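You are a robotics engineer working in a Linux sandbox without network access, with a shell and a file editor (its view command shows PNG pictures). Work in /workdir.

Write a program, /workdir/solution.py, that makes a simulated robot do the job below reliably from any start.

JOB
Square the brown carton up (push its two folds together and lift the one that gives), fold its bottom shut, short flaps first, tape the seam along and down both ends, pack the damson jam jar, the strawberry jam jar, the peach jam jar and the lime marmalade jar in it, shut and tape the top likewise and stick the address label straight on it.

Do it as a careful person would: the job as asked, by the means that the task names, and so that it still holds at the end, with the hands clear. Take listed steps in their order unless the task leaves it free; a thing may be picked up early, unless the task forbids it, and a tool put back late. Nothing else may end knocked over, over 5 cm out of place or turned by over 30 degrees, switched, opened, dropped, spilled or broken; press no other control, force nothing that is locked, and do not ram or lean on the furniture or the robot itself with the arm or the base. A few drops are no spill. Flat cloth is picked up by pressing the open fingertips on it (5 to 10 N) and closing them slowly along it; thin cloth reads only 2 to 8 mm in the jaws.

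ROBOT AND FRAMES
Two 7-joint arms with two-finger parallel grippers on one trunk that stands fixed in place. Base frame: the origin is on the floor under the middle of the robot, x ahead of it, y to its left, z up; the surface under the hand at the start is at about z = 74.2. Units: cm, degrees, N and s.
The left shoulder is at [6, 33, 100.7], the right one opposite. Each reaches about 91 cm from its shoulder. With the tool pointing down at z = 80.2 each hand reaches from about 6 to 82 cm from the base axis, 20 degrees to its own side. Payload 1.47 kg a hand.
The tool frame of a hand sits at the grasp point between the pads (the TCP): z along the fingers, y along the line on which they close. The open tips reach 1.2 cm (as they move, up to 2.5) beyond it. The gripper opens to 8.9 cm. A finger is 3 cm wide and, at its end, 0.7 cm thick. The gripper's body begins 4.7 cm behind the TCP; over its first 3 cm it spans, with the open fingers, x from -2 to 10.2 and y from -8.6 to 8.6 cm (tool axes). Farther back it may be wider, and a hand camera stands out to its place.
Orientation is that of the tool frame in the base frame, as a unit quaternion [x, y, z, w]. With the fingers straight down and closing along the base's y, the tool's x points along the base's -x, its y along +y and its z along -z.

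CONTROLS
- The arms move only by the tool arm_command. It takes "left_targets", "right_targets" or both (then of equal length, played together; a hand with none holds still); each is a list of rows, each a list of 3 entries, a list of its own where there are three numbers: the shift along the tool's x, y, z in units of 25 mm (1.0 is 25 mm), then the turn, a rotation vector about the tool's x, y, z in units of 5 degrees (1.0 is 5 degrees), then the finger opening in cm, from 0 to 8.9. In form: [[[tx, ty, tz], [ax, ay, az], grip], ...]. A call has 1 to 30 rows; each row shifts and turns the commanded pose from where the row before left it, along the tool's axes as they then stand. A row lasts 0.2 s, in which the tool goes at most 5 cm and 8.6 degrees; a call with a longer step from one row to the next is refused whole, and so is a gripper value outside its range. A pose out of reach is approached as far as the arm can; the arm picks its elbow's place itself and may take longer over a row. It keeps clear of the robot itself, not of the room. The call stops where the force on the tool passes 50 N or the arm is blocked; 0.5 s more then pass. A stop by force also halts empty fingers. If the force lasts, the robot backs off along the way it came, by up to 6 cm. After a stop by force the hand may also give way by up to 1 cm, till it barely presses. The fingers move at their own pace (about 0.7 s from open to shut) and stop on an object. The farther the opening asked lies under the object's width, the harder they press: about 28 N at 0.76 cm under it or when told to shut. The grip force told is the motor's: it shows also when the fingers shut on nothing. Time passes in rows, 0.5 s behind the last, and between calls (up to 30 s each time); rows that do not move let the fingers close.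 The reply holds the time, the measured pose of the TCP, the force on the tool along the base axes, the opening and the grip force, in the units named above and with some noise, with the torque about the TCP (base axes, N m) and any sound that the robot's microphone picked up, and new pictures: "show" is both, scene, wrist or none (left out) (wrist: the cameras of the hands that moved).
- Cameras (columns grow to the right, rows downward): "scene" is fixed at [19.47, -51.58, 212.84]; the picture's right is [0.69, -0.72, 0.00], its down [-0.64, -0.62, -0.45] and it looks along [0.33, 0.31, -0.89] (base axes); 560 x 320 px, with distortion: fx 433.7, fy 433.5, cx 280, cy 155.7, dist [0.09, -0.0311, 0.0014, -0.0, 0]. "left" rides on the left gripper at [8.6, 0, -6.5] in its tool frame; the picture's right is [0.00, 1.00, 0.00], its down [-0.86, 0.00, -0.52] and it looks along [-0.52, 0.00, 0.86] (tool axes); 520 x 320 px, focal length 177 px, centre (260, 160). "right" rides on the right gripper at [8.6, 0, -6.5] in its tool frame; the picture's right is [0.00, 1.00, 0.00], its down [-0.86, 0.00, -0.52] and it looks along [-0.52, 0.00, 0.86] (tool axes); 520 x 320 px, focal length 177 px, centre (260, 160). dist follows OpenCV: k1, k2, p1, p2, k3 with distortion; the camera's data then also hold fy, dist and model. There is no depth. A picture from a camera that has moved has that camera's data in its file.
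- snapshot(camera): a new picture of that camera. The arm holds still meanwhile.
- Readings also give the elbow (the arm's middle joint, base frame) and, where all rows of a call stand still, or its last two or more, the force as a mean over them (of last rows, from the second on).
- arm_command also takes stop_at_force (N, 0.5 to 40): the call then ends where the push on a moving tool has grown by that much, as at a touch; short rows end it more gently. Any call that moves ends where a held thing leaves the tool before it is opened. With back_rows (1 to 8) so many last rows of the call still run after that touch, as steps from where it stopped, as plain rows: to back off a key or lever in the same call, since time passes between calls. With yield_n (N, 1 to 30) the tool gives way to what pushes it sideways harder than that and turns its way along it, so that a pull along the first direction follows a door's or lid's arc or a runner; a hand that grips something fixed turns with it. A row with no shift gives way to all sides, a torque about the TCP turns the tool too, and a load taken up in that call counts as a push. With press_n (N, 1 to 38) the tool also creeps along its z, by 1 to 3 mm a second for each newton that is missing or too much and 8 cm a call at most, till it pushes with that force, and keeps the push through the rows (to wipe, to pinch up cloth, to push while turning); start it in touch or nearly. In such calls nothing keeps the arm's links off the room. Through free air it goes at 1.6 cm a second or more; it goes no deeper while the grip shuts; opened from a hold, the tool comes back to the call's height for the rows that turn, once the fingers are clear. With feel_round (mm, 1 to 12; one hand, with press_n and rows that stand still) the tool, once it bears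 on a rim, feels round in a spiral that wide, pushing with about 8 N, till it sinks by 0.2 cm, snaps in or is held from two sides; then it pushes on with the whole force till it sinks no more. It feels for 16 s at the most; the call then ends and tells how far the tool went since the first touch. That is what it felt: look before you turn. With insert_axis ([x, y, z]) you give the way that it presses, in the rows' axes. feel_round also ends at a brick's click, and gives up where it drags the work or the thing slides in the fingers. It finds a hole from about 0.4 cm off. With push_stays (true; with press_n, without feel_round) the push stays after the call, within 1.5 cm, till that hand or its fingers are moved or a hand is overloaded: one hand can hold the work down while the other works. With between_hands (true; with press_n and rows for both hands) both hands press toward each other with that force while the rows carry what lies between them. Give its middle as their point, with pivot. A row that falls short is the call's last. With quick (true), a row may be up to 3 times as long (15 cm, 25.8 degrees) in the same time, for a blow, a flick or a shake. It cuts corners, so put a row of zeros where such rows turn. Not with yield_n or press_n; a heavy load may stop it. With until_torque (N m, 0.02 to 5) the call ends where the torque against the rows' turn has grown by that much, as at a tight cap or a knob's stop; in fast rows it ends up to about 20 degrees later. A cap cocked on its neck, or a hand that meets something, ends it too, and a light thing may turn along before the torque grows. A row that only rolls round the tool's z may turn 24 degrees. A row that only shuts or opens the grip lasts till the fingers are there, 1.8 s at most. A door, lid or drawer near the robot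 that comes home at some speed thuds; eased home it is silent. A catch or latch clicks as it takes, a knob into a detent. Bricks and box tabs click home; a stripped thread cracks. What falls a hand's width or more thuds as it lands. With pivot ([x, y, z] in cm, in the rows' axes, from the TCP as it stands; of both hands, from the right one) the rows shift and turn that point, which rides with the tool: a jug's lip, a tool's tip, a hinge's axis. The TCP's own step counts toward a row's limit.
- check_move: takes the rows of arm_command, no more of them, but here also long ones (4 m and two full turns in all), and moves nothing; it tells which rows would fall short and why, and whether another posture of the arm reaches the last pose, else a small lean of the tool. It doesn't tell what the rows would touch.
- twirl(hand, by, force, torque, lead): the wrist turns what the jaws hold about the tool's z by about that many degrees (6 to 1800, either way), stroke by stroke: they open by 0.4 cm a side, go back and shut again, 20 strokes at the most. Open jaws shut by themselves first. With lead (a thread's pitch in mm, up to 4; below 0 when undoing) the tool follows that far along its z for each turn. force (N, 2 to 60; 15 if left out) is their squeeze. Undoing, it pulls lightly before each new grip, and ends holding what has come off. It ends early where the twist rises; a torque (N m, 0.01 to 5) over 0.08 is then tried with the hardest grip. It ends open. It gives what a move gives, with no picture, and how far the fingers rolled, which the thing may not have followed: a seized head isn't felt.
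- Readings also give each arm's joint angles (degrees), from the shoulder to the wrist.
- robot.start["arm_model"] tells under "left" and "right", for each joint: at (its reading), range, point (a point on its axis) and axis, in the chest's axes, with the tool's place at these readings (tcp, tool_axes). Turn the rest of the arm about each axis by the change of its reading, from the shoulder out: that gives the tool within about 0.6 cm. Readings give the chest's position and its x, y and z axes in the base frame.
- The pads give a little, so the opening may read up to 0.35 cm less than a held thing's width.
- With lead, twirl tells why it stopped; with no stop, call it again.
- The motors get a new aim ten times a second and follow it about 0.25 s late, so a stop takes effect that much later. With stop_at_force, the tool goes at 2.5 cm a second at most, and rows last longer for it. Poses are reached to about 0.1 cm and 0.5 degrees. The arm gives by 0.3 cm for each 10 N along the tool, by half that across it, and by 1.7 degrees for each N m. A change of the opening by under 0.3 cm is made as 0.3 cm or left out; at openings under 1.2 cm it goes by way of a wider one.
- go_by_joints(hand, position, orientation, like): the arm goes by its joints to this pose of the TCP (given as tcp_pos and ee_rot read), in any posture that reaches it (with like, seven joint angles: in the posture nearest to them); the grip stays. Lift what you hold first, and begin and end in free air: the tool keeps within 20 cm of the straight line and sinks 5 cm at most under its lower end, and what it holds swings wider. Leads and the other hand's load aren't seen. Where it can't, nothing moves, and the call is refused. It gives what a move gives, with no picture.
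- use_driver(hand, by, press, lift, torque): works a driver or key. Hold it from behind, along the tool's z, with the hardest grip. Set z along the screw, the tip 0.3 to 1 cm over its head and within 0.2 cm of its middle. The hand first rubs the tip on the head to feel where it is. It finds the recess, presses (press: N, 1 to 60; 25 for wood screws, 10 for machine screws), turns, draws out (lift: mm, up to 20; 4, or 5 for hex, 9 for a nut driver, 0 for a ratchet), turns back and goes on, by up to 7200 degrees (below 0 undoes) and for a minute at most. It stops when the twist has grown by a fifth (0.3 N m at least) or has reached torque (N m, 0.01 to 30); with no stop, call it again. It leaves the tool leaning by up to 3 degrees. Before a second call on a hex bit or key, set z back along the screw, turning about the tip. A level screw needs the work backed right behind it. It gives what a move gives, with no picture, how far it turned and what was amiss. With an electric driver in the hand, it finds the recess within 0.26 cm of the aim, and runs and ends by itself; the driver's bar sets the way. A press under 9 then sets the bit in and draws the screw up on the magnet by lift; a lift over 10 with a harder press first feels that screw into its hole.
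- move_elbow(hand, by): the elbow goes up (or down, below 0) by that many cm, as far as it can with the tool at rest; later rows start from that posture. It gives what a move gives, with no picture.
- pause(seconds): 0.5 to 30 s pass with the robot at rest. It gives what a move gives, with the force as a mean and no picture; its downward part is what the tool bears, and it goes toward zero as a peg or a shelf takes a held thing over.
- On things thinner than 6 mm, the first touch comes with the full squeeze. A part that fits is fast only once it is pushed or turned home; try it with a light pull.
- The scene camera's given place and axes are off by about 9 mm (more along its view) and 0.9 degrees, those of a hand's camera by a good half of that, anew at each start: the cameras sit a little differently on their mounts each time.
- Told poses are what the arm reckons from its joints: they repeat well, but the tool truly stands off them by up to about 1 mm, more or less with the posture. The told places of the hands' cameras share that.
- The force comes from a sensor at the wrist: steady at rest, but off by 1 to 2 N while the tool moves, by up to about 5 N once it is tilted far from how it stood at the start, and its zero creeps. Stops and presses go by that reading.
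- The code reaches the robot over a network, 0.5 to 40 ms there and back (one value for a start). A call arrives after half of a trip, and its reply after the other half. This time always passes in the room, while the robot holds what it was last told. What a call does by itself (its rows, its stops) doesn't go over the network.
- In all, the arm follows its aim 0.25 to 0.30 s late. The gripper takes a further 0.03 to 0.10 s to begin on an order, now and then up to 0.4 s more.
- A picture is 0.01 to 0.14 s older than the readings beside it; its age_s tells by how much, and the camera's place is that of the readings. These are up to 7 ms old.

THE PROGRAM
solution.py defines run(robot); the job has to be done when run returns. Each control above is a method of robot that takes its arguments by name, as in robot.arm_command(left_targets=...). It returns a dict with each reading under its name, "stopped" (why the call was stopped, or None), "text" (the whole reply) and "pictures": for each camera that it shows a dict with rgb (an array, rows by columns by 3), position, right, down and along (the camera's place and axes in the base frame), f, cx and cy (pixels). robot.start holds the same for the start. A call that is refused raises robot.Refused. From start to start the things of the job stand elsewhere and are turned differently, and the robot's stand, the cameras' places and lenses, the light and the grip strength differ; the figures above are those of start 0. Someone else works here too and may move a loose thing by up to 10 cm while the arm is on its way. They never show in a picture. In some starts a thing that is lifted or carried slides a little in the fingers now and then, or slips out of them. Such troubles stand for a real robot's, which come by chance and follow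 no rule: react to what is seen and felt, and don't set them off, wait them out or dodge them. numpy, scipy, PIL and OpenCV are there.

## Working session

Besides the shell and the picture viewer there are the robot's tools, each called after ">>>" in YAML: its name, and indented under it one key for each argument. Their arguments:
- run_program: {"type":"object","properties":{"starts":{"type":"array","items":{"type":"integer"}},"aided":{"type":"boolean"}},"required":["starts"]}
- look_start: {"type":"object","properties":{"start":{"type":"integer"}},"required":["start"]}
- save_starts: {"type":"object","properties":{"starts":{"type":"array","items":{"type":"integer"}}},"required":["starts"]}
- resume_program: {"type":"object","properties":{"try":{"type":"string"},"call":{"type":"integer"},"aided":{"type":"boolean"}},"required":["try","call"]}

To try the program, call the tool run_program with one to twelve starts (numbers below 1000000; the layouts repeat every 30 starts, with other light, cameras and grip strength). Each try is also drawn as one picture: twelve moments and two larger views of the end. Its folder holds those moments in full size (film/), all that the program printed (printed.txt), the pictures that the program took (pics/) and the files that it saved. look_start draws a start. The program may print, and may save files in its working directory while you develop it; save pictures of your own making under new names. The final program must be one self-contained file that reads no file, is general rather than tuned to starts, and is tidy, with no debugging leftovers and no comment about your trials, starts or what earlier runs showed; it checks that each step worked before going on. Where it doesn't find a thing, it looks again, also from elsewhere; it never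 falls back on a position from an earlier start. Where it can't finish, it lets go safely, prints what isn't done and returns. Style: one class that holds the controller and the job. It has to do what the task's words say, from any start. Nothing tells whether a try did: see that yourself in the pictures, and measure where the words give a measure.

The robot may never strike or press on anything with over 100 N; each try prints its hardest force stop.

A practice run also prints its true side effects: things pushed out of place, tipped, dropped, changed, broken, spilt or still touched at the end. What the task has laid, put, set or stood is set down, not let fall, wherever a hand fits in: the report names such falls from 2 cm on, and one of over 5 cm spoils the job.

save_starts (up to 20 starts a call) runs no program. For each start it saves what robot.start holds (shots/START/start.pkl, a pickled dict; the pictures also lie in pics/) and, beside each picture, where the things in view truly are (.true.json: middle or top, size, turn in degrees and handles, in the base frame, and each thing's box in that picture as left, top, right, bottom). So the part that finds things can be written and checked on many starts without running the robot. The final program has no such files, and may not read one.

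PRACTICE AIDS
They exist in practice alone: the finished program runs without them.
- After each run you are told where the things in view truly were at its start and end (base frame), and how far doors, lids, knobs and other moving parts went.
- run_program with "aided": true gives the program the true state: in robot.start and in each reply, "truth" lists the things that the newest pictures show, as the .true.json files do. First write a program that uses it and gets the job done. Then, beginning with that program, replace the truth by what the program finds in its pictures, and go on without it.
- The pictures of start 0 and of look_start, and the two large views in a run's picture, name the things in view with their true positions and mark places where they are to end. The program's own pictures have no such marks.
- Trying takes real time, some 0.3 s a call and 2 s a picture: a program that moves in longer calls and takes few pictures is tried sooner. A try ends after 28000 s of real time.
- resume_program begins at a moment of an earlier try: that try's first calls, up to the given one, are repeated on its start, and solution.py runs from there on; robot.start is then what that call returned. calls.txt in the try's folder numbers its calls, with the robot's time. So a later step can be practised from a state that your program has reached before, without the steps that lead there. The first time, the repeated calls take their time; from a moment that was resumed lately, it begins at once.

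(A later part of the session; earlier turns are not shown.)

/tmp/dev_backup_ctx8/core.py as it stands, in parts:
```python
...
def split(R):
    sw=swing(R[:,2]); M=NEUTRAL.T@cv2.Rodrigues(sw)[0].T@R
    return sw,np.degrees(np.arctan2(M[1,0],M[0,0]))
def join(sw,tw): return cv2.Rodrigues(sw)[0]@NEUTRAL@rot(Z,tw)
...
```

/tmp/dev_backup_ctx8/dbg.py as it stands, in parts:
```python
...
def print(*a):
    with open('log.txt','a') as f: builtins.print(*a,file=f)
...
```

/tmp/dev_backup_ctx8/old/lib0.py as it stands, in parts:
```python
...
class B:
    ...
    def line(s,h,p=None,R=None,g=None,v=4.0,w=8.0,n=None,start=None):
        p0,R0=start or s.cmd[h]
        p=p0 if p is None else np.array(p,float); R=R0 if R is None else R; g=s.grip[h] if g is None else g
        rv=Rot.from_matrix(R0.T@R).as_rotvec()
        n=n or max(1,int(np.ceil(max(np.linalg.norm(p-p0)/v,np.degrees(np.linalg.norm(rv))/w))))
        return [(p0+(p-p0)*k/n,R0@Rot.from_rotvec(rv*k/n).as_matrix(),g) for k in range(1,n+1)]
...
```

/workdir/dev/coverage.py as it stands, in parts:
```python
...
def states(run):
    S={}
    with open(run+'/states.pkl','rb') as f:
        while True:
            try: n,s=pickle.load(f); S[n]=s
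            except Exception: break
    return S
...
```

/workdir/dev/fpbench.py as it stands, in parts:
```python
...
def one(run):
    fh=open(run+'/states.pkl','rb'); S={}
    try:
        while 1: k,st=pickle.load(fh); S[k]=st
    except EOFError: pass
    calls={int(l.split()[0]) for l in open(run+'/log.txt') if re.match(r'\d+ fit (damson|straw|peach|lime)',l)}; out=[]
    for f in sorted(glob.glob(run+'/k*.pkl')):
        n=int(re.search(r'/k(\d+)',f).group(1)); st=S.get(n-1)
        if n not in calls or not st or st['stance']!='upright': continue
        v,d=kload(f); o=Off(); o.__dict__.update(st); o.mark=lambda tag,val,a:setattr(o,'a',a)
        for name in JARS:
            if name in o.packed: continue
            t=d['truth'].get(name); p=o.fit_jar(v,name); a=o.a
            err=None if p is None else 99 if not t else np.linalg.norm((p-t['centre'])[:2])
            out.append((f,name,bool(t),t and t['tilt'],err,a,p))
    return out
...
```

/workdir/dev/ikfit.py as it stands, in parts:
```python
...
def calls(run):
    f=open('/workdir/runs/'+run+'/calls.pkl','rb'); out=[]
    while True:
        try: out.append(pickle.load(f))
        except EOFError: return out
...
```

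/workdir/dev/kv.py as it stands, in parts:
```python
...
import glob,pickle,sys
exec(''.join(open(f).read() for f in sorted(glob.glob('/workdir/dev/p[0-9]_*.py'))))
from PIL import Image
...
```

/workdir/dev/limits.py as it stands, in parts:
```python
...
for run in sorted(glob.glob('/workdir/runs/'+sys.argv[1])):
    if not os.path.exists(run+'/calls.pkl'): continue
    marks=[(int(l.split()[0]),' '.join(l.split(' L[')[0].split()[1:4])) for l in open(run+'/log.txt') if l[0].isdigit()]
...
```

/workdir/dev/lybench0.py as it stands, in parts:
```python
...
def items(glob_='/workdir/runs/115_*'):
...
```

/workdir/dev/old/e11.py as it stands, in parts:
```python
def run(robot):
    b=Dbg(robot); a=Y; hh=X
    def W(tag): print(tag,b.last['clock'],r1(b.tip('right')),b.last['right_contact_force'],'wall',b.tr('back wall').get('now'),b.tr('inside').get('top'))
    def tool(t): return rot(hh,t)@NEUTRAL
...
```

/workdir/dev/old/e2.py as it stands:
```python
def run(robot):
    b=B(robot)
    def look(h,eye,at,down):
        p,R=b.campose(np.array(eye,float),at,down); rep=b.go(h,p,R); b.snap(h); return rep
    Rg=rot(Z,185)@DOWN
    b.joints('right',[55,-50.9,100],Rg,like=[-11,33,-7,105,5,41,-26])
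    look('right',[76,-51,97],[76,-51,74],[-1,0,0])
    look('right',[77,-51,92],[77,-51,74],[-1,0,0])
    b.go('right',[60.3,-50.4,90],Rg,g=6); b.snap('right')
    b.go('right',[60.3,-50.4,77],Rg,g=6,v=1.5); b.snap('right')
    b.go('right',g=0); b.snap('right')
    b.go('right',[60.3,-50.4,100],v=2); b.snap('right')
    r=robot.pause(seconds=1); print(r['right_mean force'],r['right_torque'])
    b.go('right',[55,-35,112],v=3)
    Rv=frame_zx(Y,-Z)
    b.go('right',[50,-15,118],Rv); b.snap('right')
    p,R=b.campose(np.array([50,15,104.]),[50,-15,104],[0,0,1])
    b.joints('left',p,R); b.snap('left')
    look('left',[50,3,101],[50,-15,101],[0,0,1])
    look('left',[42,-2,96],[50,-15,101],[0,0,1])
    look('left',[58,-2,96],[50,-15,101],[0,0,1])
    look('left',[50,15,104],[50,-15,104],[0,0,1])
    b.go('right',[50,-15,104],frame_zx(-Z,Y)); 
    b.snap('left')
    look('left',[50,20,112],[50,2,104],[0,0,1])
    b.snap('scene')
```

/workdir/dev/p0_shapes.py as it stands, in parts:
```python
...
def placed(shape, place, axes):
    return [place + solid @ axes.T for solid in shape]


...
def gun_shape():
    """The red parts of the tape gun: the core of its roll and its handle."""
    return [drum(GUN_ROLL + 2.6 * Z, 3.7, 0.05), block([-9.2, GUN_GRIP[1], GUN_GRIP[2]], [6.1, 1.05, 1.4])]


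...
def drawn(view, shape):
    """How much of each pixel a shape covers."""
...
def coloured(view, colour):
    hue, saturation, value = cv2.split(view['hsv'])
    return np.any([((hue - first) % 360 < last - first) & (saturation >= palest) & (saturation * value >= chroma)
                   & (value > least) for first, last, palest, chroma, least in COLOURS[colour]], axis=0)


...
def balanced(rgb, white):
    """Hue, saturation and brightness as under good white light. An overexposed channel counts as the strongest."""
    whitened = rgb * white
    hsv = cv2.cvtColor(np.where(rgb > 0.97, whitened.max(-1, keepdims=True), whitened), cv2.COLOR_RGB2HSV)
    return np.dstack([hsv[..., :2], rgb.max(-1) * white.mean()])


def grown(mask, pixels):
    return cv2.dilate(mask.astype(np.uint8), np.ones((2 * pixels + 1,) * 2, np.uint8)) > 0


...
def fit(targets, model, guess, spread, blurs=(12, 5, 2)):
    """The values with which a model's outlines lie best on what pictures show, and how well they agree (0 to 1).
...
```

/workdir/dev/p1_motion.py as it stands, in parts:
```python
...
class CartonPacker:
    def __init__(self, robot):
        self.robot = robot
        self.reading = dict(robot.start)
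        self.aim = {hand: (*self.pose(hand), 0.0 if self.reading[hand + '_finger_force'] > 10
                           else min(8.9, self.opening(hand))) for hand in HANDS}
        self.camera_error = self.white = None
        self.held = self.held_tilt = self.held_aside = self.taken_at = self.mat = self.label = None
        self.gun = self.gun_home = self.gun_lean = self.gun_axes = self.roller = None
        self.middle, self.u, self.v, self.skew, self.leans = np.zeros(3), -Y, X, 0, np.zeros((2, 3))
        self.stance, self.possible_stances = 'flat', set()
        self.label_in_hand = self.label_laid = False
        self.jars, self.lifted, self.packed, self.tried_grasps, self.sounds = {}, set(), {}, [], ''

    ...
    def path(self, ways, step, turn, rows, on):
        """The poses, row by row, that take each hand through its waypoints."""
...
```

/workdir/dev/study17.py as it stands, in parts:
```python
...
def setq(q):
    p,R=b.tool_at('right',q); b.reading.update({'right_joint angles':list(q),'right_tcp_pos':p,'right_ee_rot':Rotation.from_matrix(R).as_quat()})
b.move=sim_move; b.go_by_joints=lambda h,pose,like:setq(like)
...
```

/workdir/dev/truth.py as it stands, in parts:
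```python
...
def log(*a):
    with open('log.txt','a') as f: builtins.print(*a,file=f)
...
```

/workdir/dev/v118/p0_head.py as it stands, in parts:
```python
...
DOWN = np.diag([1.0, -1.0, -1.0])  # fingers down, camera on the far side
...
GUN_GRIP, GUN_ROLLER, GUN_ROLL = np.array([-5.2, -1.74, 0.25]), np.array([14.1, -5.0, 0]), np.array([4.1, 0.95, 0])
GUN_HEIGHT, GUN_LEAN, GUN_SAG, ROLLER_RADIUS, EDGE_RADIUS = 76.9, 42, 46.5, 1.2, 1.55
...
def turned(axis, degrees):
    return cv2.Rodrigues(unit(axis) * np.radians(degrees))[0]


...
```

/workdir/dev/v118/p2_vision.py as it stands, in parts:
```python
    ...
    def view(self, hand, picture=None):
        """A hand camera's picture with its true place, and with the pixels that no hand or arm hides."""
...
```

```bash
cd /workdir && python3 - <<'E'
import cv2,numpy as np,glob
A='runs/119_start1017/pics/'
fs=[A+x+'.png' for x in ('145_right','153_right','163_right','247_right','282_right','362_right')]
import os
B='runs/119_start1016/pics/'
print(sorted(os.listdir(B))[30:60:2])
g=[f for f in sorted(glob.glob(B+'1[4-6]*_right.png'))]
fs+=[g[0],g[2],g[4]]
ims=[]
for f in fs:
    im=cv2.imread(f); cv2.putText(im,f[14:18]+' '+os.path.basename(f)[:-4],(2,14),0,0.5,(0,255,255),1); ims.append(im)
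cv2.imwrite('v/a.png',np.vstack([np.hstack(ims[k:k+3]) for k in range(0,9,3)]))
E
```

```text
['106_right.json', '111_left.json', '114_scene.json', '141_right.json', '145_right.json', '149_right.json', '155_right.json', '160_right.json', '232_right.json', '234_right.json', '236_right.json', '241_left.json', '246_right.json', '270_right.json', '289_right.json']
```

View /workdir/v/a.png

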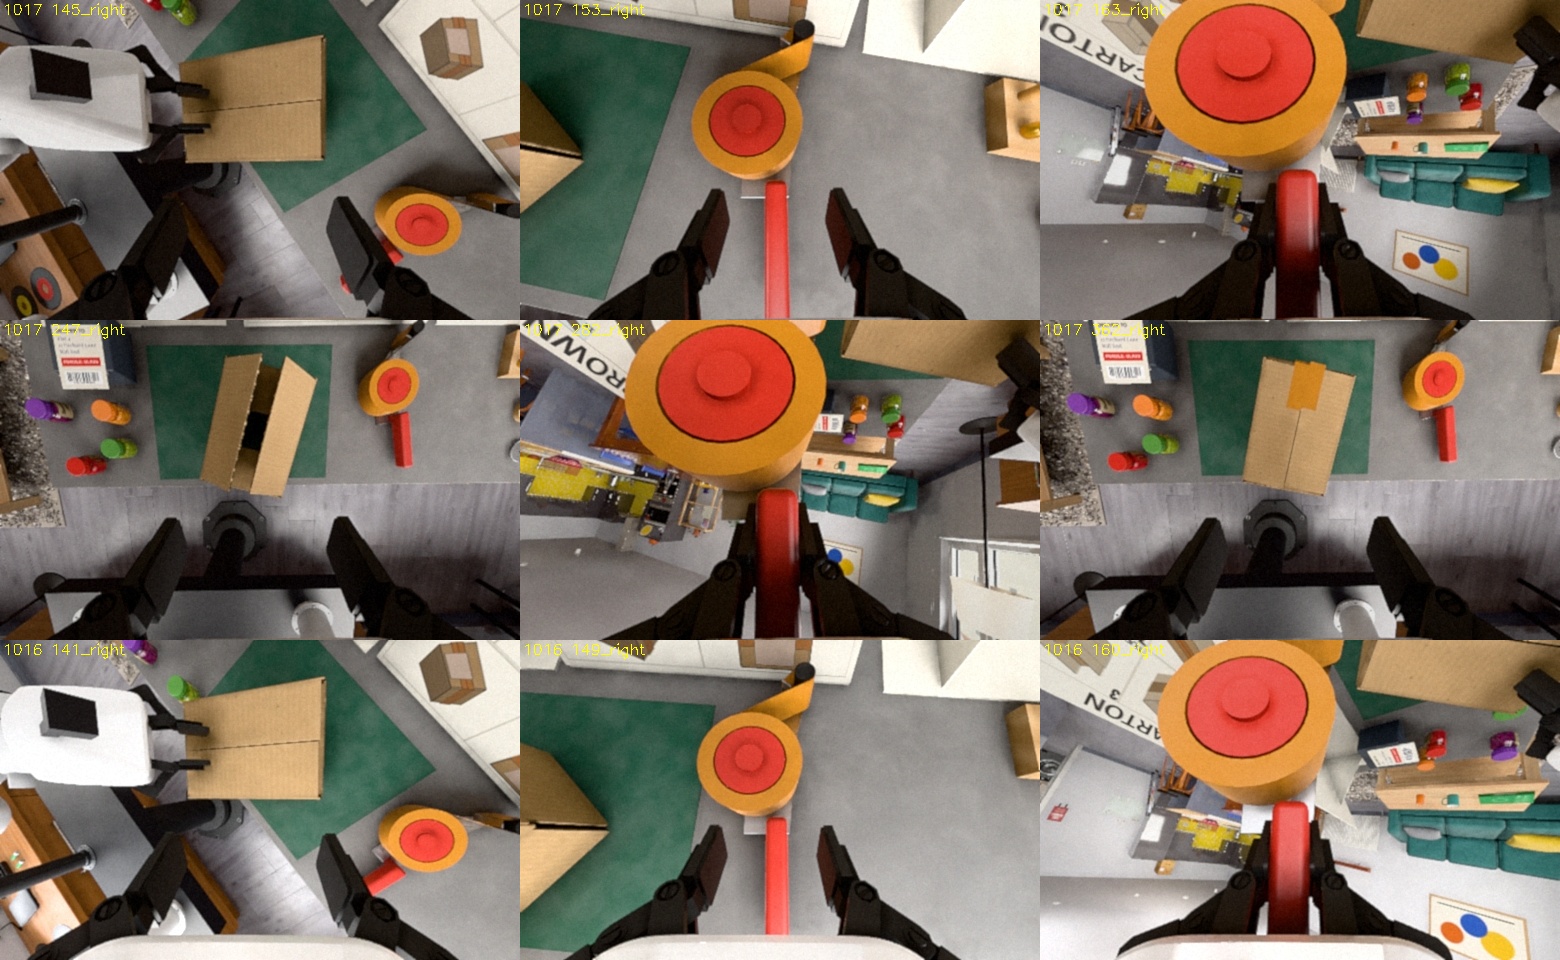

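```bash
cd /workdir && cat > dev/passes.py <<'E'
import re,glob,sys,numpy as np
def passes(f):
    out=[];cur=None;g=None;top=[]
    for l in open(f):
        p=l.split()
        if len(p)>2 and p[1]=='gun' and p[2]=='in': g=[float(x) for x in re.findall(r'-?\d+\.?\d*',l[l.index('['):l.index(']')])]
        if len(p)>5 and p[1]=='roll':
            if cur is None: cur=dict(f=f[5:-8],g=g,s='',top=[],wall=[],near=[])
            cur['s']+={'0':'R','90':'t','180':'L'}.get(p[5],'c') if 'rip' in l else '.'
            if 'snap' in l: cur['s']+='!'
            m=re.search(r'at \[(-?[\d.]+),(-?[\d.]+)\]',l)
            if m:
                if p[5]=='90' and 2<float(p[2])<8.5: cur['top'].append(float(m[2]))
                if p[5]=='0' and -5<float(p[3])<-1: cur['wall'].append(float(m[1]))
                if p[5]=='180' and -5<float(p[3])<-2: cur['near'].append(float(m[1]))
        if len(p)>1 and p[1]=='cut' and cur: out.append(cur); cur=None
    return out
if __name__=='__main__':
    P=[c for pat in sys.argv[1:] for f in sorted(glob.glob('runs/'+pat+'*/log.txt')) for c in passes(f) if c['g'] and len(c['g'])==3 and c['top']]
    G=np.array([c['g']+[np.mean(c['top']),np.mean(c['wall']),np.mean(c['near'] or [-11.4])] for c in P])
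    print(len(P)); print(np.round(np.percentile(G,[0,2,10,50,90,98,100],axis=0),2))
    for k in list(np.argsort(G[:,2])[:16])+list(np.argsort(G[:,2])[-5:])+[None]+list(np.argsort(G[:,3])[:12]):
        print() if k is None else print(P[k]['f'],np.round(G[k],2),P[k]['s'])
E
python3 dev/passes.py 08 09 1; grep -n "def survey" -A45 dev/p2_vision.py
```

```text
224
[[ 41.1   -0.35  -1.     0.82  11.03 -12.6 ]
 [ 42.57  -0.28  -0.88   0.99  11.2  -12.1 ]
 [ 43.32  -0.13  -0.59   1.1   11.27 -11.9 ]
 [ 46.32   0.12  -0.12   1.36  11.4  -11.6 ]
 [ 48.97   0.4    0.21   1.6   11.57 -11.4 ]
 [ 51.32   0.66   0.45   1.7   11.6  -11.17]
 [ 53.26   1.07   0.65   2.03  11.67 -10.9 ]]
119_start1017 [ 43.43   0.37  -1.     0.98  11.57 -11.2 ] .....RR......t.......!....................
093_start270 [ 44.74   0.15  -0.92   1.3   11.67 -11.35] ....RRR......ttttttttttt......LLL........
093_start276 [ 42.65   0.26  -0.91   1.3   11.6  -11.6 ] ....RRR..c.....tttttttt.t....c...LL.......
119_start1017 [ 43.97   0.3   -0.89   1.    11.57 -11.15] .........................................
119_start1017 [ 44.28   0.44  -0.88   0.9   11.5  -10.95] ...RRR......t.ttt.....!..................
093_start276 [ 43.49   0.38  -0.87   1.    11.6  -11.4 ] ..R.R!RR......t..ttttttttt......LL.L!L.....
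119_start1017 [ 43.95   0.34  -0.85   1.    11.6  -10.9 ] ...................................L.......
083_start193 [ 43.18   0.29  -0.75   1.    11.57 -11.35] ...RR!RR......ttttttttttt.......LL.L!L.....
088_start252 [ 48.12   0.39  -0.75   1.3   11.4  -11.3 ] ...RRR.c.....tttttttttt.......LLL........
096_start308 [ 42.65   0.21  -0.74   0.82  11.5  -11.35] ...RR!RR.......ttttttttttt......LL.L!L...!
090_start258 [ 42.9    0.47  -0.72   1.12  11.5  -11.5 ] ...RR!RR......t..tttttttt.t......LLLL!......
083_start209 [ 47.14   0.63  -0.69   1.2   11.5  -11.25] ....RRR......ttttttttttt......LLL.......
083_start193 [ 43.13   0.29  -0.69   1.3   11.43 -11.4 ] .....RRR......ttttttttttt......LLL.......
093_start270 [ 47.08   0.31  -0.68   1.08  11.57 -11.4 ] ..R.R!RR.c......tttttttttt......L.L.L!L.....
098_start311 [ 41.1    0.09  -0.67   1.4   11.47 -11.5 ] .....R.R.c.....tttttttttt......L...LL........
093_start279 [ 44.95   0.26  -0.65   1.    11.5  -11.3 ] ..R.R!RR.......t.ttttttttt.......LL.L!L......!
096_start303 [ 51.13  -0.12   0.46   1.6   11.4  -12.  ] ..R..R!RR......t.tttttttt.t.......LLLL!......
096_start303 [ 50.56  -0.16   0.48   1.34  11.4  -11.9 ] .......R.R..c.......ttttttt.t.......LLL.......
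111_start1249 [ 4.754e+01  3.000e-02  4.900e-01  1.600e+00  1.137e+01 -1.190e+01] .....RR..c.....ttttttttt.......LLL.......
090_start261 [ 48.38  -0.12   0.55   1.46  11.23 -12.1 ] ......R.R..c........tttttttt.......LLL.......
090_start261 [ 46.79  -0.18   0.65   2.03  11.27 -12.6 ] ..R..R!R..cc........ttttttt.tt.......L..LL!L..L....

096_start308 [ 42.65   0.21  -0.74   0.82  11.5  -11.35] ...RR!RR.......ttttttttttt......LL.L!L...!
119_start1017 [ 46.73   0.29  -0.59   0.9   11.5  -11.  ] ..........................................
119_start1017 [ 44.28   0.44  -0.88   0.9   11.5  -10.95] ...RRR......t.ttt.....!..................
088_start252 [ 48.     0.49  -0.51   0.98  11.6  -11.2 ] ..R.R!RR......t.tttttttttt......LLLL!......
119_start1017 [ 43.43   0.37  -1.     0.98  11.57 -11.2 ] .....RR......t.......!....................
083_start195 [ 48.18   0.43  -0.2    1.    11.6  -11.3 ] .R.R!RR......t.tttttttttt......LL.L!L.....
088_start247 [ 44.46   0.25  -0.6    1.    11.5  -11.3 ] .R.R!RR..c.....tttttttttt......LL.L!L...!
083_start193 [ 43.18   0.29  -0.75   1.    11.57 -11.35] ...RR!RR......ttttttttttt.......LL.L!L.....
093_start275 [ 47.41   0.25  -0.24   1.    11.53 -11.4 ] ...R.R!RR......t..tttttttt.t......LL.L!......
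119_start1017 [ 43.97   0.3   -0.89   1.    11.57 -11.15] .........................................
111_start1061 [ 43.5    0.17  -0.64   1.    11.55 -11.4 ] ...R.R!.RR.......ttttttttttt......LL.L!L..!
119_start1017 [ 43.95   0.34  -0.85   1.    11.6  -10.9 ] ...................................L.......
45:    def survey(self):
46-        """Look over the table from several places: find the mat and the jars, and calibrate the hands' cameras."""
47-        self.camera_error = {hand: np.zeros(6) for hand in HANDS}
48-        self.white = {hand: whitening(self.robot.start['pictures'][hand]['rgb'] / 255, True) for hand in HANDS}
49-        views = [self.view(hand, self.robot.start['pictures'][hand]) for hand in HANDS]
50-        for hand in HANDS:
51-            self.rest(hand)
52-        for target in ([62, -22, MAT_TOP], [55, -40, MAT_TOP], [55, 0, MAT_TOP]):
53-            views.append(self.look('right', np.array(target), [-3, 0, 48]))
54-            self.mat = self.fit_mat(views[-1])
55-            if self.mat is not None:
56-                break
57-        self.need(self.mat is not None, 'the packing mat is not to be seen')
58-        overview, targets = len(views) - 1, {'left': self.mat + 33 * Y, 'right': self.mat - 17 * Y}
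59-        for offset, twist in (((-5, 4, 29), 60), ((-24, 5, 27), -5), ((-7, 0, 40), -10)):
60-            for hand, target in targets.items():
61-                self.go(hand, self.camera_at(hand, target, np.multiply(offset, [1, SIDE[hand], 1]),
62-                                             -heading(SIDE[hand] * twist)), ELBOW_UP)
63-            views += [self.view(hand) for hand in HANDS]
64-        views = self.calibrated(views)
65-        self.mat = self.fit_mat(views[overview])
66-        self.mark('mat', self.mat)
67-        self.set_carton(self.mat, -Y, 'flat')
68-        self.gun = self.fit_gun(views[-1])
69-        for view in views[-4::2]:
70-            self.label = self.fit_label(view, LABEL_HEIGHT) or self.label
71-            self.note_jars(view)
72-        for hand in HANDS:
73-            self.rest(hand)
74-
75-    def calibrated(self, views):
76-        """Set the cameras' errors and tints from the first views, and give these views as they truly are."""
77-        self.camera_error = mount_errors(views)
78-        self.mark('calibrated', *self.camera_error.values())
79-        for hand in HANDS:
80-            own = [view for view in views if view['hand'] == hand]
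81-            self.white[hand] = whitening(np.array([view['rgb'] for view in own]),
82-                                         np.array([self.bare_table(view) for view in own]))
83-        return [{**corrected(view, self.camera_error[view['hand']]),
84-                 'hsv': balanced(view['rgb'], self.white[view['hand']])} for view in views]
85-
86-    def bare_table(self, view):
87-        """The pixels that show the grey table beside the mat."""
88-        table, mat = (drawn(view, [block(self.mat, half)]) > 0 for half in ([16, 50, 0], MAT_HALF_SIZE + 2))
89-        return table & ~mat & view['clear'] & colourless(view)
90-
```

```bash
cd /workdir && cat > dev/tilt.py <<'E'
import pickle,glob,sys,re,numpy as np
from scipy.spatial.transform import Rotation as Ro
sys.path.insert(0,'dev')
import builtins
src=''.join(open(f).read() for f in sorted(glob.glob('dev/p[0-9]_*.py'))); exec(src)
def load(f):
    out=[]
    with open(f,'rb') as h:
        while True:
            try: out.append(pickle.load(h))
            except Exception: return out
rows=[]
for pat in sys.argv[1:]:
  for d in sorted(glob.glob('runs/'+pat+'*')):
    try: C={c['n']:c for c in load(d+'/calls.pkl')}; S=dict(load(d+'/states.pkl')); L=open(d+'/log.txt').read().split('\n')
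    except Exception as e: continue
    cur=None
    for l in L:
        p=l.split()
        if len(p)>2 and p[1]=='gun' and p[2]=='in': g=[float(x) for x in re.findall(r'-?\d+\.?\d*',l[l.index('['):l.index(']')])]
        if len(p)>5 and p[1]=='roll':
            n=int(p[0])
            if n not in S or n not in C: continue
            s=S[n]; a=C[n]['after']
            R=Ro.from_quat(a['right_ee_rot']).as_matrix(); F=np.array(a['right_contact_force']); T=np.array(a['right_torque'])*100
            if cur is None:
                b=C[n-1]['after']; cur=dict(F0=np.array(b['right_contact_force']),T0=np.array(b['right_torque'])*100,o={},g=g,rip=0)
            u,v=s['u'],s['v']; r=R@s['roller']; f=F-cur['F0']; t=T-cur['T0']-np.cross(r,f)
            cur['rip']+='rip' in l
            key=None
            if p[5]=='0' and -5<float(p[3])<-1: key,off='wall',-t[2]/(f@u)*np.cross(u,v)[2]
            if p[5]=='90' and 2<float(p[2])<8.5: key,off='top',(t@u)/f[2]*np.cross(u,v)[2]
            if p[5]=='90' and -8<float(p[2])<-1: key,off='top2',(t@u)/f[2]*np.cross(u,v)[2]
            if p[5]=='180' and -5<float(p[3])<-2: key,off='near',-t[2]/(f@u)*np.cross(u,v)[2]
            if key: cur['o'].setdefault(key,[]).append(off)
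            ax=R@s['gun_axes']
        if len(p)>1 and p[1]=='cut' and cur:
            rows.append((d[5:],cur['g']+[np.median(cur['o'].get(k,[np.nan])) for k in('wall','top','top2','near')]+[cur['rip']])); cur=None
pickle.dump(rows,open('/tmp/tilt.pkl','wb'))
np.set_printoptions(suppress=True,precision=2,linewidth=200)
G=np.array([r[1] for r in rows if len(r[1])==8]); N=[r[0] for r in rows if len(r[1])==8]
print(len(G)); print(np.nanpercentile(G,[0,2,10,25,50,75,90,98,100],axis=0))
for k in list(np.argsort(G[:,2])[:14])+list(np.argsort(G[:,2])[-6:]): print(N[k],G[k])
import cv2
im=np.full((800,1200,3),255,np.uint8)
for j in range(4):
    for g,n in zip(G,N):
        if np.isfinite(g[3+j]): cv2.circle(im,(int((j%2)*600+350+g[2]*250),int((j//2)*400+200-g[3+j]*45)),3,(0,0,255) if '1017' in n else (0,0,0),-1)
    cv2.line(im,((j%2)*600,(j//2)*400+200),((j%2)*600+600,(j//2)*400+200),(200,200,200)); cv2.line(im,((j%2)*600+350,(j//2)*400),((j%2)*600+350,(j//2)*400+400),(200,200,200))
cv2.imwrite('v/a.png',im)
E
time python3 dev/tilt.py 08 09 11
```

```text
224
[[41.1  -0.35 -1.   -3.13 -3.74 -4.47 -8.44  0.  ]
 [42.57 -0.28 -0.88 -2.42 -2.85 -3.35 -5.7  10.22]
 [43.32 -0.13 -0.59 -2.11 -2.07 -2.4  -3.24 15.  ]
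 [44.35  0.   -0.34 -1.6  -1.25 -1.74 -1.98 15.  ]
 [46.31  0.12 -0.12 -0.02 -0.5  -0.86 -0.78 17.  ]
 [47.96  0.25  0.06  0.8   0.54  0.24  1.07 18.  ]
 [48.97  0.4   0.21  1.23  1.31  1.27  2.97 18.  ]
 [51.32  0.66  0.45  1.6   2.15  2.4   8.84 19.  ]
 [53.26  1.07  0.65  1.95  3.4   4.09 12.17 20.  ]]
119_start1017 [43.43  0.37 -1.   -2.65 -1.19 -1.28  1.43  3.  ]
093_start270 [44.74  0.15 -0.92  0.16 -0.22 -0.2  -1.61 17.  ]
093_start276 [42.65  0.26 -0.91  1.16 -3.15 -3.45 -7.19 16.  ]
119_start1017 [43.97  0.3  -0.89 -2.57 -1.29 -2.26  0.46  0.  ]
119_start1017 [44.28  0.44 -0.88 -2.8  -1.1  -3.13  1.06  7.  ]
093_start276 [43.49  0.38 -0.87 -1.64 -3.33 -4.47 -7.08 18.  ]
119_start1017 [43.95  0.34 -0.85 -0.82 -1.19 -1.75  0.77  1.  ]
083_start193 [43.18  0.29 -0.75 -1.63 -2.07 -2.74 -0.76 19.  ]
088_start252 [48.12  0.39 -0.75 -0.66 -1.13 -2.29 -1.32 17.  ]
096_start308 [42.65  0.21 -0.74 -2.34 -2.16 -2.07 -2.4  19.  ]
090_start258 [42.9   0.47 -0.72 -2.39 -3.34 -2.94 -3.   18.  ]
083_start209 [47.14  0.63 -0.69  0.37 -0.55 -1.47 -3.12 17.  ]
083_start193 [43.13  0.29 -0.69  0.86 -2.07 -3.14 -1.37 17.  ]
093_start270 [47.08  0.31 -0.68 -2.12 -2.21 -2.26 -0.39 19.  ]
098_start319 [48.35 -0.32  0.43  0.95  0.25  0.57 -1.06 15.  ]
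096_start303 [51.13 -0.12  0.46 -1.89  1.   -0.37  3.63 18.  ]
096_start303 [50.56 -0.16  0.48  0.54  0.09 -0.34  2.4  14.  ]
111_start1249 [47.54  0.03  0.49  0.06 -0.17 -0.52  1.03 15.  ]
090_start261 [48.38 -0.12  0.55  1.6   1.74  1.02  0.33 14.  ]
090_start261 [46.79 -0.18  0.65 -0.47  0.62  0.61  2.98 19.  ]
real	0m10.261s
user	0m9.932s
sys	0m0.315s
```

View /workdir/v/a.png

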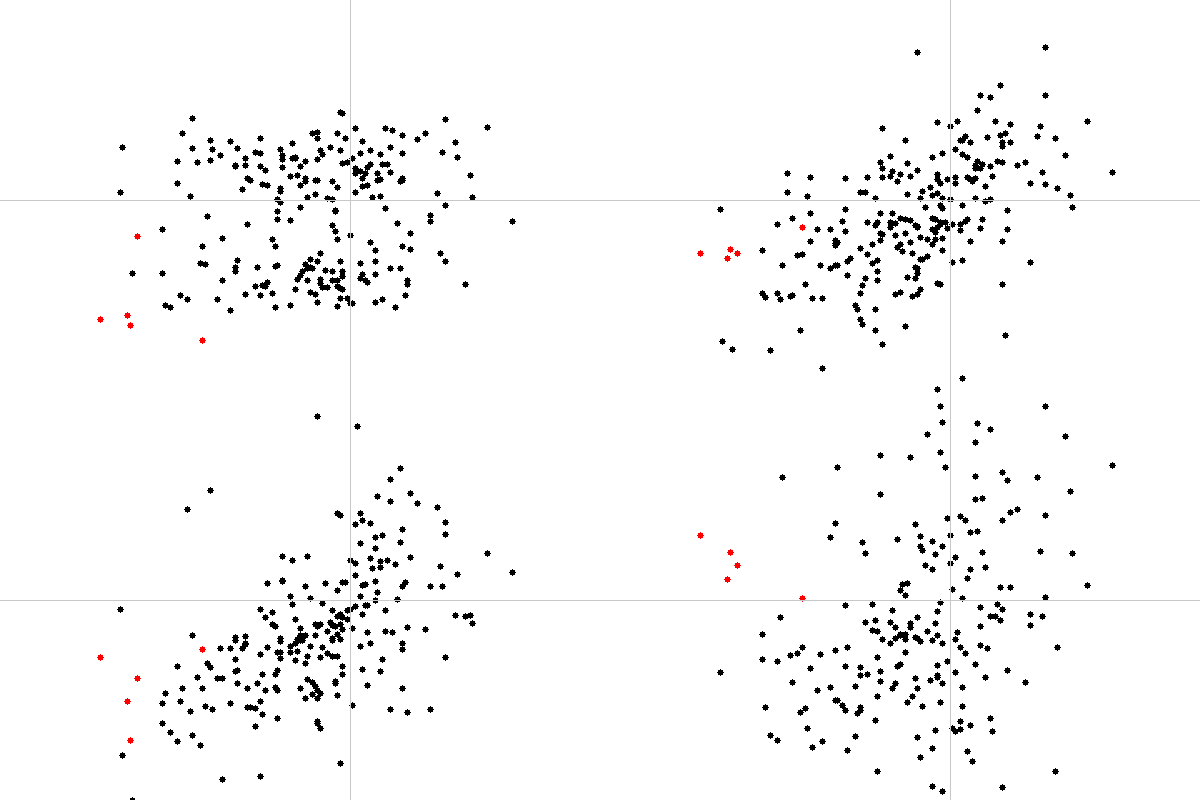

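```bash
cd /workdir && cat > dev/sagbench.py <<'E'
import pickle,glob,sys,re,os,numpy as np
from multiprocessing import Pool
src=''.join(open(f).read() for f in sorted(glob.glob('dev/p[0-9]_*.py'))); exec(src)
cv2.setNumThreads(1)
def one(f):
    k=pickle.load(open(f,'rb')); view=k['view']; view['rgb']=view['rgb'].astype(np.float32)/255; view['hsv']=balanced(view['rgb'],k['white'])
    position,axes=k['pose']
    def in_hand(sag,along,deeper=0):
        turn=turned(Y,-sag)@DOWN
        return turn@([along,0,deeper]-GUN_GRIP),turn
    def outline(values): return [drawn(view,placed(placed(gun_shape()[:1],*in_hand(*values)),position,axes))]
    handle=drawn(view,placed(placed(gun_shape()[1:],*in_hand(GUN_SAG,0,0)),position,axes))
    counts=view['clear']&~grown(handle>0,8)
    hue=(view['hsv'][...,0]+180)%360-180
    usual=np.clip(np.median(hue[outline([GUN_SAG+3,0,0])[0]>0]),0,18)
    core=coloured(view,'red')|((abs(hue-usual)<9)&(view['hsv'][...,1]>0.45))
    a,ga=fit([(core,counts)],outline,[GUN_SAG,0,0],[10,2,0.3])
    b,gb=fit([(core,counts)],outline,[GUN_SAG,0],[10,2])
    return np.r_[a,ga,b,gb]
if __name__=='__main__':
    jobs=[]
    for pat in sys.argv[1:]:
        for d in sorted(glob.glob('runs/'+pat+'*')):
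            if not os.path.exists(d+'/calls.pkl') or not os.path.exists(d+'/log.txt'): continue
            g=[];cur=False
            for l in open(d+'/log.txt'):
                p=l.split()
                if len(p)>2 and p[1]=='gun' and p[2]=='in': g.append('%s/k%03d_right.pkl'%(d,int(p[0])))
                if len(p)>5 and p[1]=='roll': cur=True
                if len(p)>1 and p[1]=='cut' and cur: jobs.append(g[-2:]); cur=False
    with Pool(8) as P: R=np.array(P.map(one,[f for j in jobs for f in j])).reshape(len(jobs),2,-1)
    pickle.dump((jobs,R),open('/tmp/sag.pkl','wb'))
E
time python3 dev/sagbench.py 08 09 11; python3 - <<'E'
import pickle,numpy as np,sys,glob
sys.path.insert(0,'/workdir/dev'); from passes import passes
np.set_printoptions(suppress=True,precision=2,linewidth=200)
jobs,R=pickle.load(open('/tmp/sag.pkl','rb')); rows=pickle.load(open('/tmp/tilt.pkl','rb'))
print(len(jobs),len(rows))
G=np.array([r[1] for r in rows]); B=R[:,1]
print(np.abs(G[:,:3]-B[:,:3]).max(0))
print(np.percentile(B,[0,2,10,25,50,75,90,98,100],axis=0)); print('std',B.std(0)); print('view diff',(R[:,0]-R[:,1]).mean(0),(R[:,0]-R[:,1]).std(0))
d=B[:,4]-B[:,0]
for nm,y in (('wall',G[:,3]),('top',G[:,4]),('top2',G[:,5]),('near',G[:,6])):
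    A=np.c_[np.ones(len(d)),d,B[:,4]-47,B[:,5]]; ok=np.isfinite(y); c=np.linalg.lstsq(A[ok],y[ok],rcond=None)[0]; print(nm,c,y[ok].std(),(y[ok]-A[ok]@c).std())
for k in range(len(rows)):
    if '1017' in rows[k][0]: print(R[k].ravel())
E
```

```text
224 224
[0.51 0.08 0.14]
[[41.09 -0.35 -0.99  0.94 42.75 -0.28  0.92]
 [42.53 -0.27 -0.87  0.95 43.4  -0.22  0.94]
 [43.37 -0.12 -0.58  0.96 44.36 -0.11  0.95]
 [44.4   0.   -0.34  0.97 45.25 -0.03  0.96]
 [46.35  0.12 -0.13  0.98 46.78  0.07  0.97]
 [47.96  0.26  0.07  0.99 48.37  0.19  0.98]
 [48.97  0.39  0.22  0.99 49.45  0.31  0.99]
 [51.37  0.64  0.45  0.99 52.2   0.62  0.99]
 [53.26  1.07  0.65  0.99 54.46  0.89  0.99]]
std [2.28 0.22 0.31 0.01 2.15 0.19 0.01]
view diff [-0.07 -0.08  0.23  0.   -1.07 -0.    0.  ] [1.35 0.19 0.3  0.01 1.08 0.13 0.02]
wall [-0.36 -0.13 -0.04  0.92] 1.3077779437327102 1.2853049619430748
top [ 0.09 -0.59  0.07 -0.99] 1.2600960639648418 0.9767100702167653
top2 [-0.26 -0.57  0.04 -0.96] 1.4551581822420174 1.2230542303355678
near [-0.08 -0.38  0.06 -0.41] 2.9207097936798485 2.8750028709321933
[42.18  0.56 -1.1   0.96 46.99  0.27  0.92 43.97  0.34 -0.84  0.99 47.74  0.09  0.95]
[42.95  0.62 -1.04  0.97 47.48  0.33  0.92 44.26  0.44 -0.88  0.99 48.16  0.18  0.94]
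[41.75  0.53 -1.2   0.97 47.07  0.22  0.91 43.97  0.3  -0.89  0.99 47.94  0.04  0.95]
[45.3   0.47 -0.77  0.96 48.7   0.24  0.93 46.74  0.29 -0.59  0.99 49.35  0.09  0.96]
[41.49  0.58 -1.27  0.96 47.05  0.25  0.9  43.46  0.36 -0.99  0.99 47.85  0.08  0.94]
real	0m44.931s
user	1m22.660s
sys	0m3.347s
```

```bash
cd /workdir && python3 - <<'E'
import pickle,numpy as np
jobs,R=pickle.load(open('/tmp/sag.pkl','rb'))
for j in jobs[-6:-3]:
  for f in j:
    k=pickle.load(open(f,'rb')); print(f,list(k['truth'])[:20]); print([v for n,v in k['truth'].items() if 'gun' in n])
E
grep calibrated runs/119_*/log.txt
```

```text
runs/119_start1016/k126_right.pkl ['brown carton', 'damson jam jar', 'inside', 'strawberry jam jar', 'peach jam jar', 'lime marmalade jar', 'address label', 'left bottom flap', 'left wall', 'front bottom flap', 'back bottom flap', 'red tape gun', 'back wall', 'right bottom flap', 'left top flap', 'front top flap']
[{'name': 'red tape gun', 'centre': [65.6, -48.7, 95.7], 'size': [30.7, 12.5, 5.8], 'yaw': 0.0, 'tilt': 35, 'foot_top_z': [84.4, 107.0], 'handles': [[58.0, -50.4, 101.1]]}]
runs/119_start1016/k130_right.pkl ['brown carton', 'damson jam jar', 'inside', 'strawberry jam jar', 'peach jam jar', 'lime marmalade jar', 'address label', 'left bottom flap', 'left wall', 'front bottom flap', 'back bottom flap', 'red tape gun', 'back wall', 'right bottom flap', 'left top flap', 'front top flap']
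[{'name': 'red tape gun', 'centre': [73.0, -28.4, 108.1], 'size': [30.7, 12.5, 5.8], 'yaw': -46.0, 'tilt': 89, 'foot_top_z': [91.7, 124.4], 'handles': [[70.4, -25.9, 116.8]]}]
runs/119_start1017/k129_right.pkl ['brown carton', 'damson jam jar', 'strawberry jam jar', 'peach jam jar', 'lime marmalade jar', 'address label', 'left bottom flap', 'front bottom flap', 'back bottom flap', 'left wall', 'red tape gun', 'back wall', 'right bottom flap', 'left top flap', 'front top flap', 'back top flap']
[{'name': 'red tape gun', 'centre': [65.0, -49.8, 96.0], 'size': [30.7, 12.5, 5.8], 'yaw': 0.0, 'tilt': 33, 'foot_top_z': [85.2, 106.7], 'handles': [[57.1, -51.5, 101.0]]}]
runs/119_start1017/k133_right.pkl ['brown carton', 'damson jam jar', 'strawberry jam jar', 'peach jam jar', 'lime marmalade jar', 'address label', 'left bottom flap', 'front bottom flap', 'back bottom flap', 'left wall', 'red tape gun', 'back wall', 'right bottom flap', 'left top flap', 'front top flap', 'back top flap']
[{'name': 'red tape gun', 'centre': [72.4, -25.3, 108.8], 'size': [30.7, 12.5, 5.8], 'yaw': -31.0, 'tilt': 90, 'foot_top_z': [92.5, 125.2], 'handles': [[69.3, -23.3, 117.6]]}]
runs/119_start1017/k240_right.pkl ['brown carton', 'damson jam jar', 'inside', 'strawberry jam jar', 'peach jam jar', 'lime marmalade jar', 'address label', 'left bottom flap', 'back bottom flap', 'left wall', 'red tape gun', 'front bottom flap', 'back wall', 'right bottom flap', 'left top flap', 'right wall']
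[{'name': 'red tape gun', 'centre': [65.3, -50.2, 96.0], 'size': [30.7, 12.5, 5.8], 'yaw': 0.0, 'tilt': 34, 'foot_top_z': [85.0, 106.9], 'handles': [[57.6, -52.0, 101.1]]}]
runs/119_start1017/k243_right.pkl ['brown carton', 'damson jam jar', 'inside', 'strawberry jam jar', 'peach jam jar', 'lime marmalade jar', 'address label', 'left bottom flap', 'back bottom flap', 'left wall', 'red tape gun', 'front bottom flap', 'back wall', 'right bottom flap', 'left top flap', 'right wall']
[{'name': 'red tape gun', 'centre': [76.0, -22.0, 109.0], 'size': [30.7, 12.5, 5.8], 'yaw': -12.0, 'tilt': 90, 'foot_top_z': [92.7, 125.4], 'handles': [[72.4, -21.1, 117.8]]}]
runs/119_start1010/log.txt:22 calibrated [ 0.15  0.35 -0.75 -0.33 -0.22  0.15] [-0.11  0.44 -0.21  0.09  0.2   0.2 ]
runs/119_start1011/log.txt:22 calibrated [-0.37 -0.55 -0.34 -0.46 -0.02  0.09] [-0.33 -0.57  0.66 -0.31  0.24 -0.09]
runs/119_start1012/log.txt:22 calibrated [-0.3   0.43 -0.16 -0.01 -0.05  0.28] [-0.32 -0.18  0.76 -0.14  0.11 -0.27]
runs/119_start1013/log.txt:22 calibrated [-0.23 -0.48 -0.44 -0.2   0.3  -0.16] [-0.34 -0.14 -0.38  0.25 -0.25  0.4 ]
runs/119_start1014/log.txt:20 calibrated [-0.15 -0.4  -1.18  0.33 -0.48  0.72] [ 0.6  -0.22  0.62  0.07 -0.26  0.09]
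runs/119_start1015/log.txt:21 calibrated [ 0.39 -0.3  -0.25 -0.07  0.07  0.01] [0.44 0.24 0.5  0.1  0.23 0.13]
runs/119_start1016/log.txt:21 calibrated [ 0.32 -0.17  0.17  0.11 -0.51  0.34] [ 0.52  0.21 -0.5   0.1  -0.02  0.19]
runs/119_start1017/log.txt:22 calibrated [ 0.07 -0.67 -0.4  -0.07  0.28  0.3 ] [ 0.29 -0.27  1.01  0.21  0.26  0.29]
```

```bash
cd /workdir && cat > dev/sagtrue.py <<'E'
import pickle,glob,numpy as np
src=''.join(open(f).read() for f in sorted(glob.glob('/workdir/dev/p[0-9]_*.py'))); exec(src)
np.set_printoptions(suppress=True,precision=2,linewidth=200)
jobs,R=pickle.load(open('/tmp/sag.pkl','rb'))
def in_hand(sag,along,deeper=0):
    turn=turned(Y,-sag)@DOWN
    return turn@([along,0,deeper]-GUN_GRIP),turn
T=np.full((len(jobs),2,4),np.nan)
for i,j in enumerate(jobs):
  for m,f in enumerate(j):
    k=pickle.load(open(f,'rb')); g=k['truth'].get('red tape gun')
    if not g or 'handles' not in g: continue
    p,A=k['pose']
    def mis(v):
        c,t=in_hand(*v[:3]); c=p+A@c; t=A@t
        ext=abs(t[2])@[30.7,12.5,5.8]
        return np.r_[c-g['centre'],c+t@[v[3],-1.74,0.25]-g['handles'][0],(ext-np.diff(g['foot_top_z']))*(m==0)*0.7,0.3*(v[3]+9.3)]
    s=least_squares(mis,[46,0,0,-9.3]); T[i,m]=*s.x[:3],np.abs(s.fun).max()
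pickle.dump(T,open('/tmp/sagtrue.pkl','wb'))
for m in (0,1):
    ok=np.isfinite(T[:,m,0]); t=T[ok,m]; r=R[ok,m]; print('view',m,ok.sum(),'true mean',t.mean(0),'std',t.std(0))
    e=r[:,:3]-t[:,:3]; print(' free err',e.mean(0),e.std(0),np.abs(e).max(0)); e=np.c_[r[:,4:6],0*r[:,0]]-t[:,:3]; print(' fixed err',e.mean(0),e.std(0),np.abs(e).max(0))
    A=np.c_[np.ones(len(t)),r[:,0]-47,r[:,4]-47]; c=np.linalg.lstsq(A,t[:,0]-47,rcond=None)[0]; print(' regress',c,(t[:,0]-47-A@c).std())
    rol=lambda v:(lambda c,t:c+t@GUN_ROLLER)(*in_hand(*v))
    for nm,est in (('free',r[:,:3]),('fixed',r[:,4:6])):
        e=np.array([(turned(Y,-b[0])@DOWN).T@(rol(a)-rol(b[:3])) for a,b in zip(est,t)]); print('  roller err',nm,e.mean(0),e.std(0),np.abs(e).max(0))
for i,j in enumerate(jobs):
    if '1017' in j[0]: print(T[i].ravel(),R[i,1])
E
python3 dev/sagtrue.py
```

```text
view 0 224 true mean [45.1   0.54 -0.02  0.1 ] std [2.19 0.14 0.11 0.02]
 free err [ 1.11 -0.48  0.1 ] [0.92 0.2  0.31] [3.4  1.01 1.18]
 fixed err [ 0.74 -0.45  0.02] [1.07 0.13 0.11] [5.06 0.71 0.3 ]
 regress [-0.91  0.59  0.45] 0.7104930597809298
  roller err free [-0.49 -0.   -0.27] [0.2  0.   0.23] [1.   0.   1.01]
  roller err fixed [-0.46  0.   -0.23] [0.12 0.   0.33] [0.71 0.   1.63]
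view 1 224 true mean [44.03  0.56 -0.05  0.05] std [2.33 0.18 0.13 0.03]
 free err [ 2.25 -0.43 -0.09] [1.   0.16 0.3 ] [5.5  0.86 0.92]
 fixed err [ 2.88 -0.47  0.05] [1.23 0.09 0.13] [7.2  0.68 0.47]
 regress [-2.48  0.64  0.38] 0.8594372411361753
  roller err free [-0.46  0.   -0.85] [0.16 0.   0.3 ] [0.87 0.   1.99]
  roller err fixed [-0.51  0.   -0.92] [0.09 0.   0.38] [0.75 0.   2.4 ]
[42.3   0.28 -0.04  0.11 40.54  0.31 -0.02  0.05] [43.97  0.34 -0.84  0.99 47.74  0.09  0.95]
[43.16  0.28  0.01  0.11 41.34  0.37  0.04  0.08] [44.26  0.44 -0.88  0.99 48.16  0.18  0.94]
[42.21  0.27 -0.09  0.1  40.88  0.27 -0.09  0.08] [43.97  0.3  -0.89  0.99 47.94  0.04  0.95]
[45.27  0.19  0.23  0.1  43.81  0.15  0.21  0.08] [46.74  0.29 -0.59  0.99 49.35  0.09  0.96]
[41.99  0.31 -0.09  0.1  40.74  0.33 -0.13  0.06] [43.46  0.36 -0.99  0.99 47.85  0.08  0.94]
```

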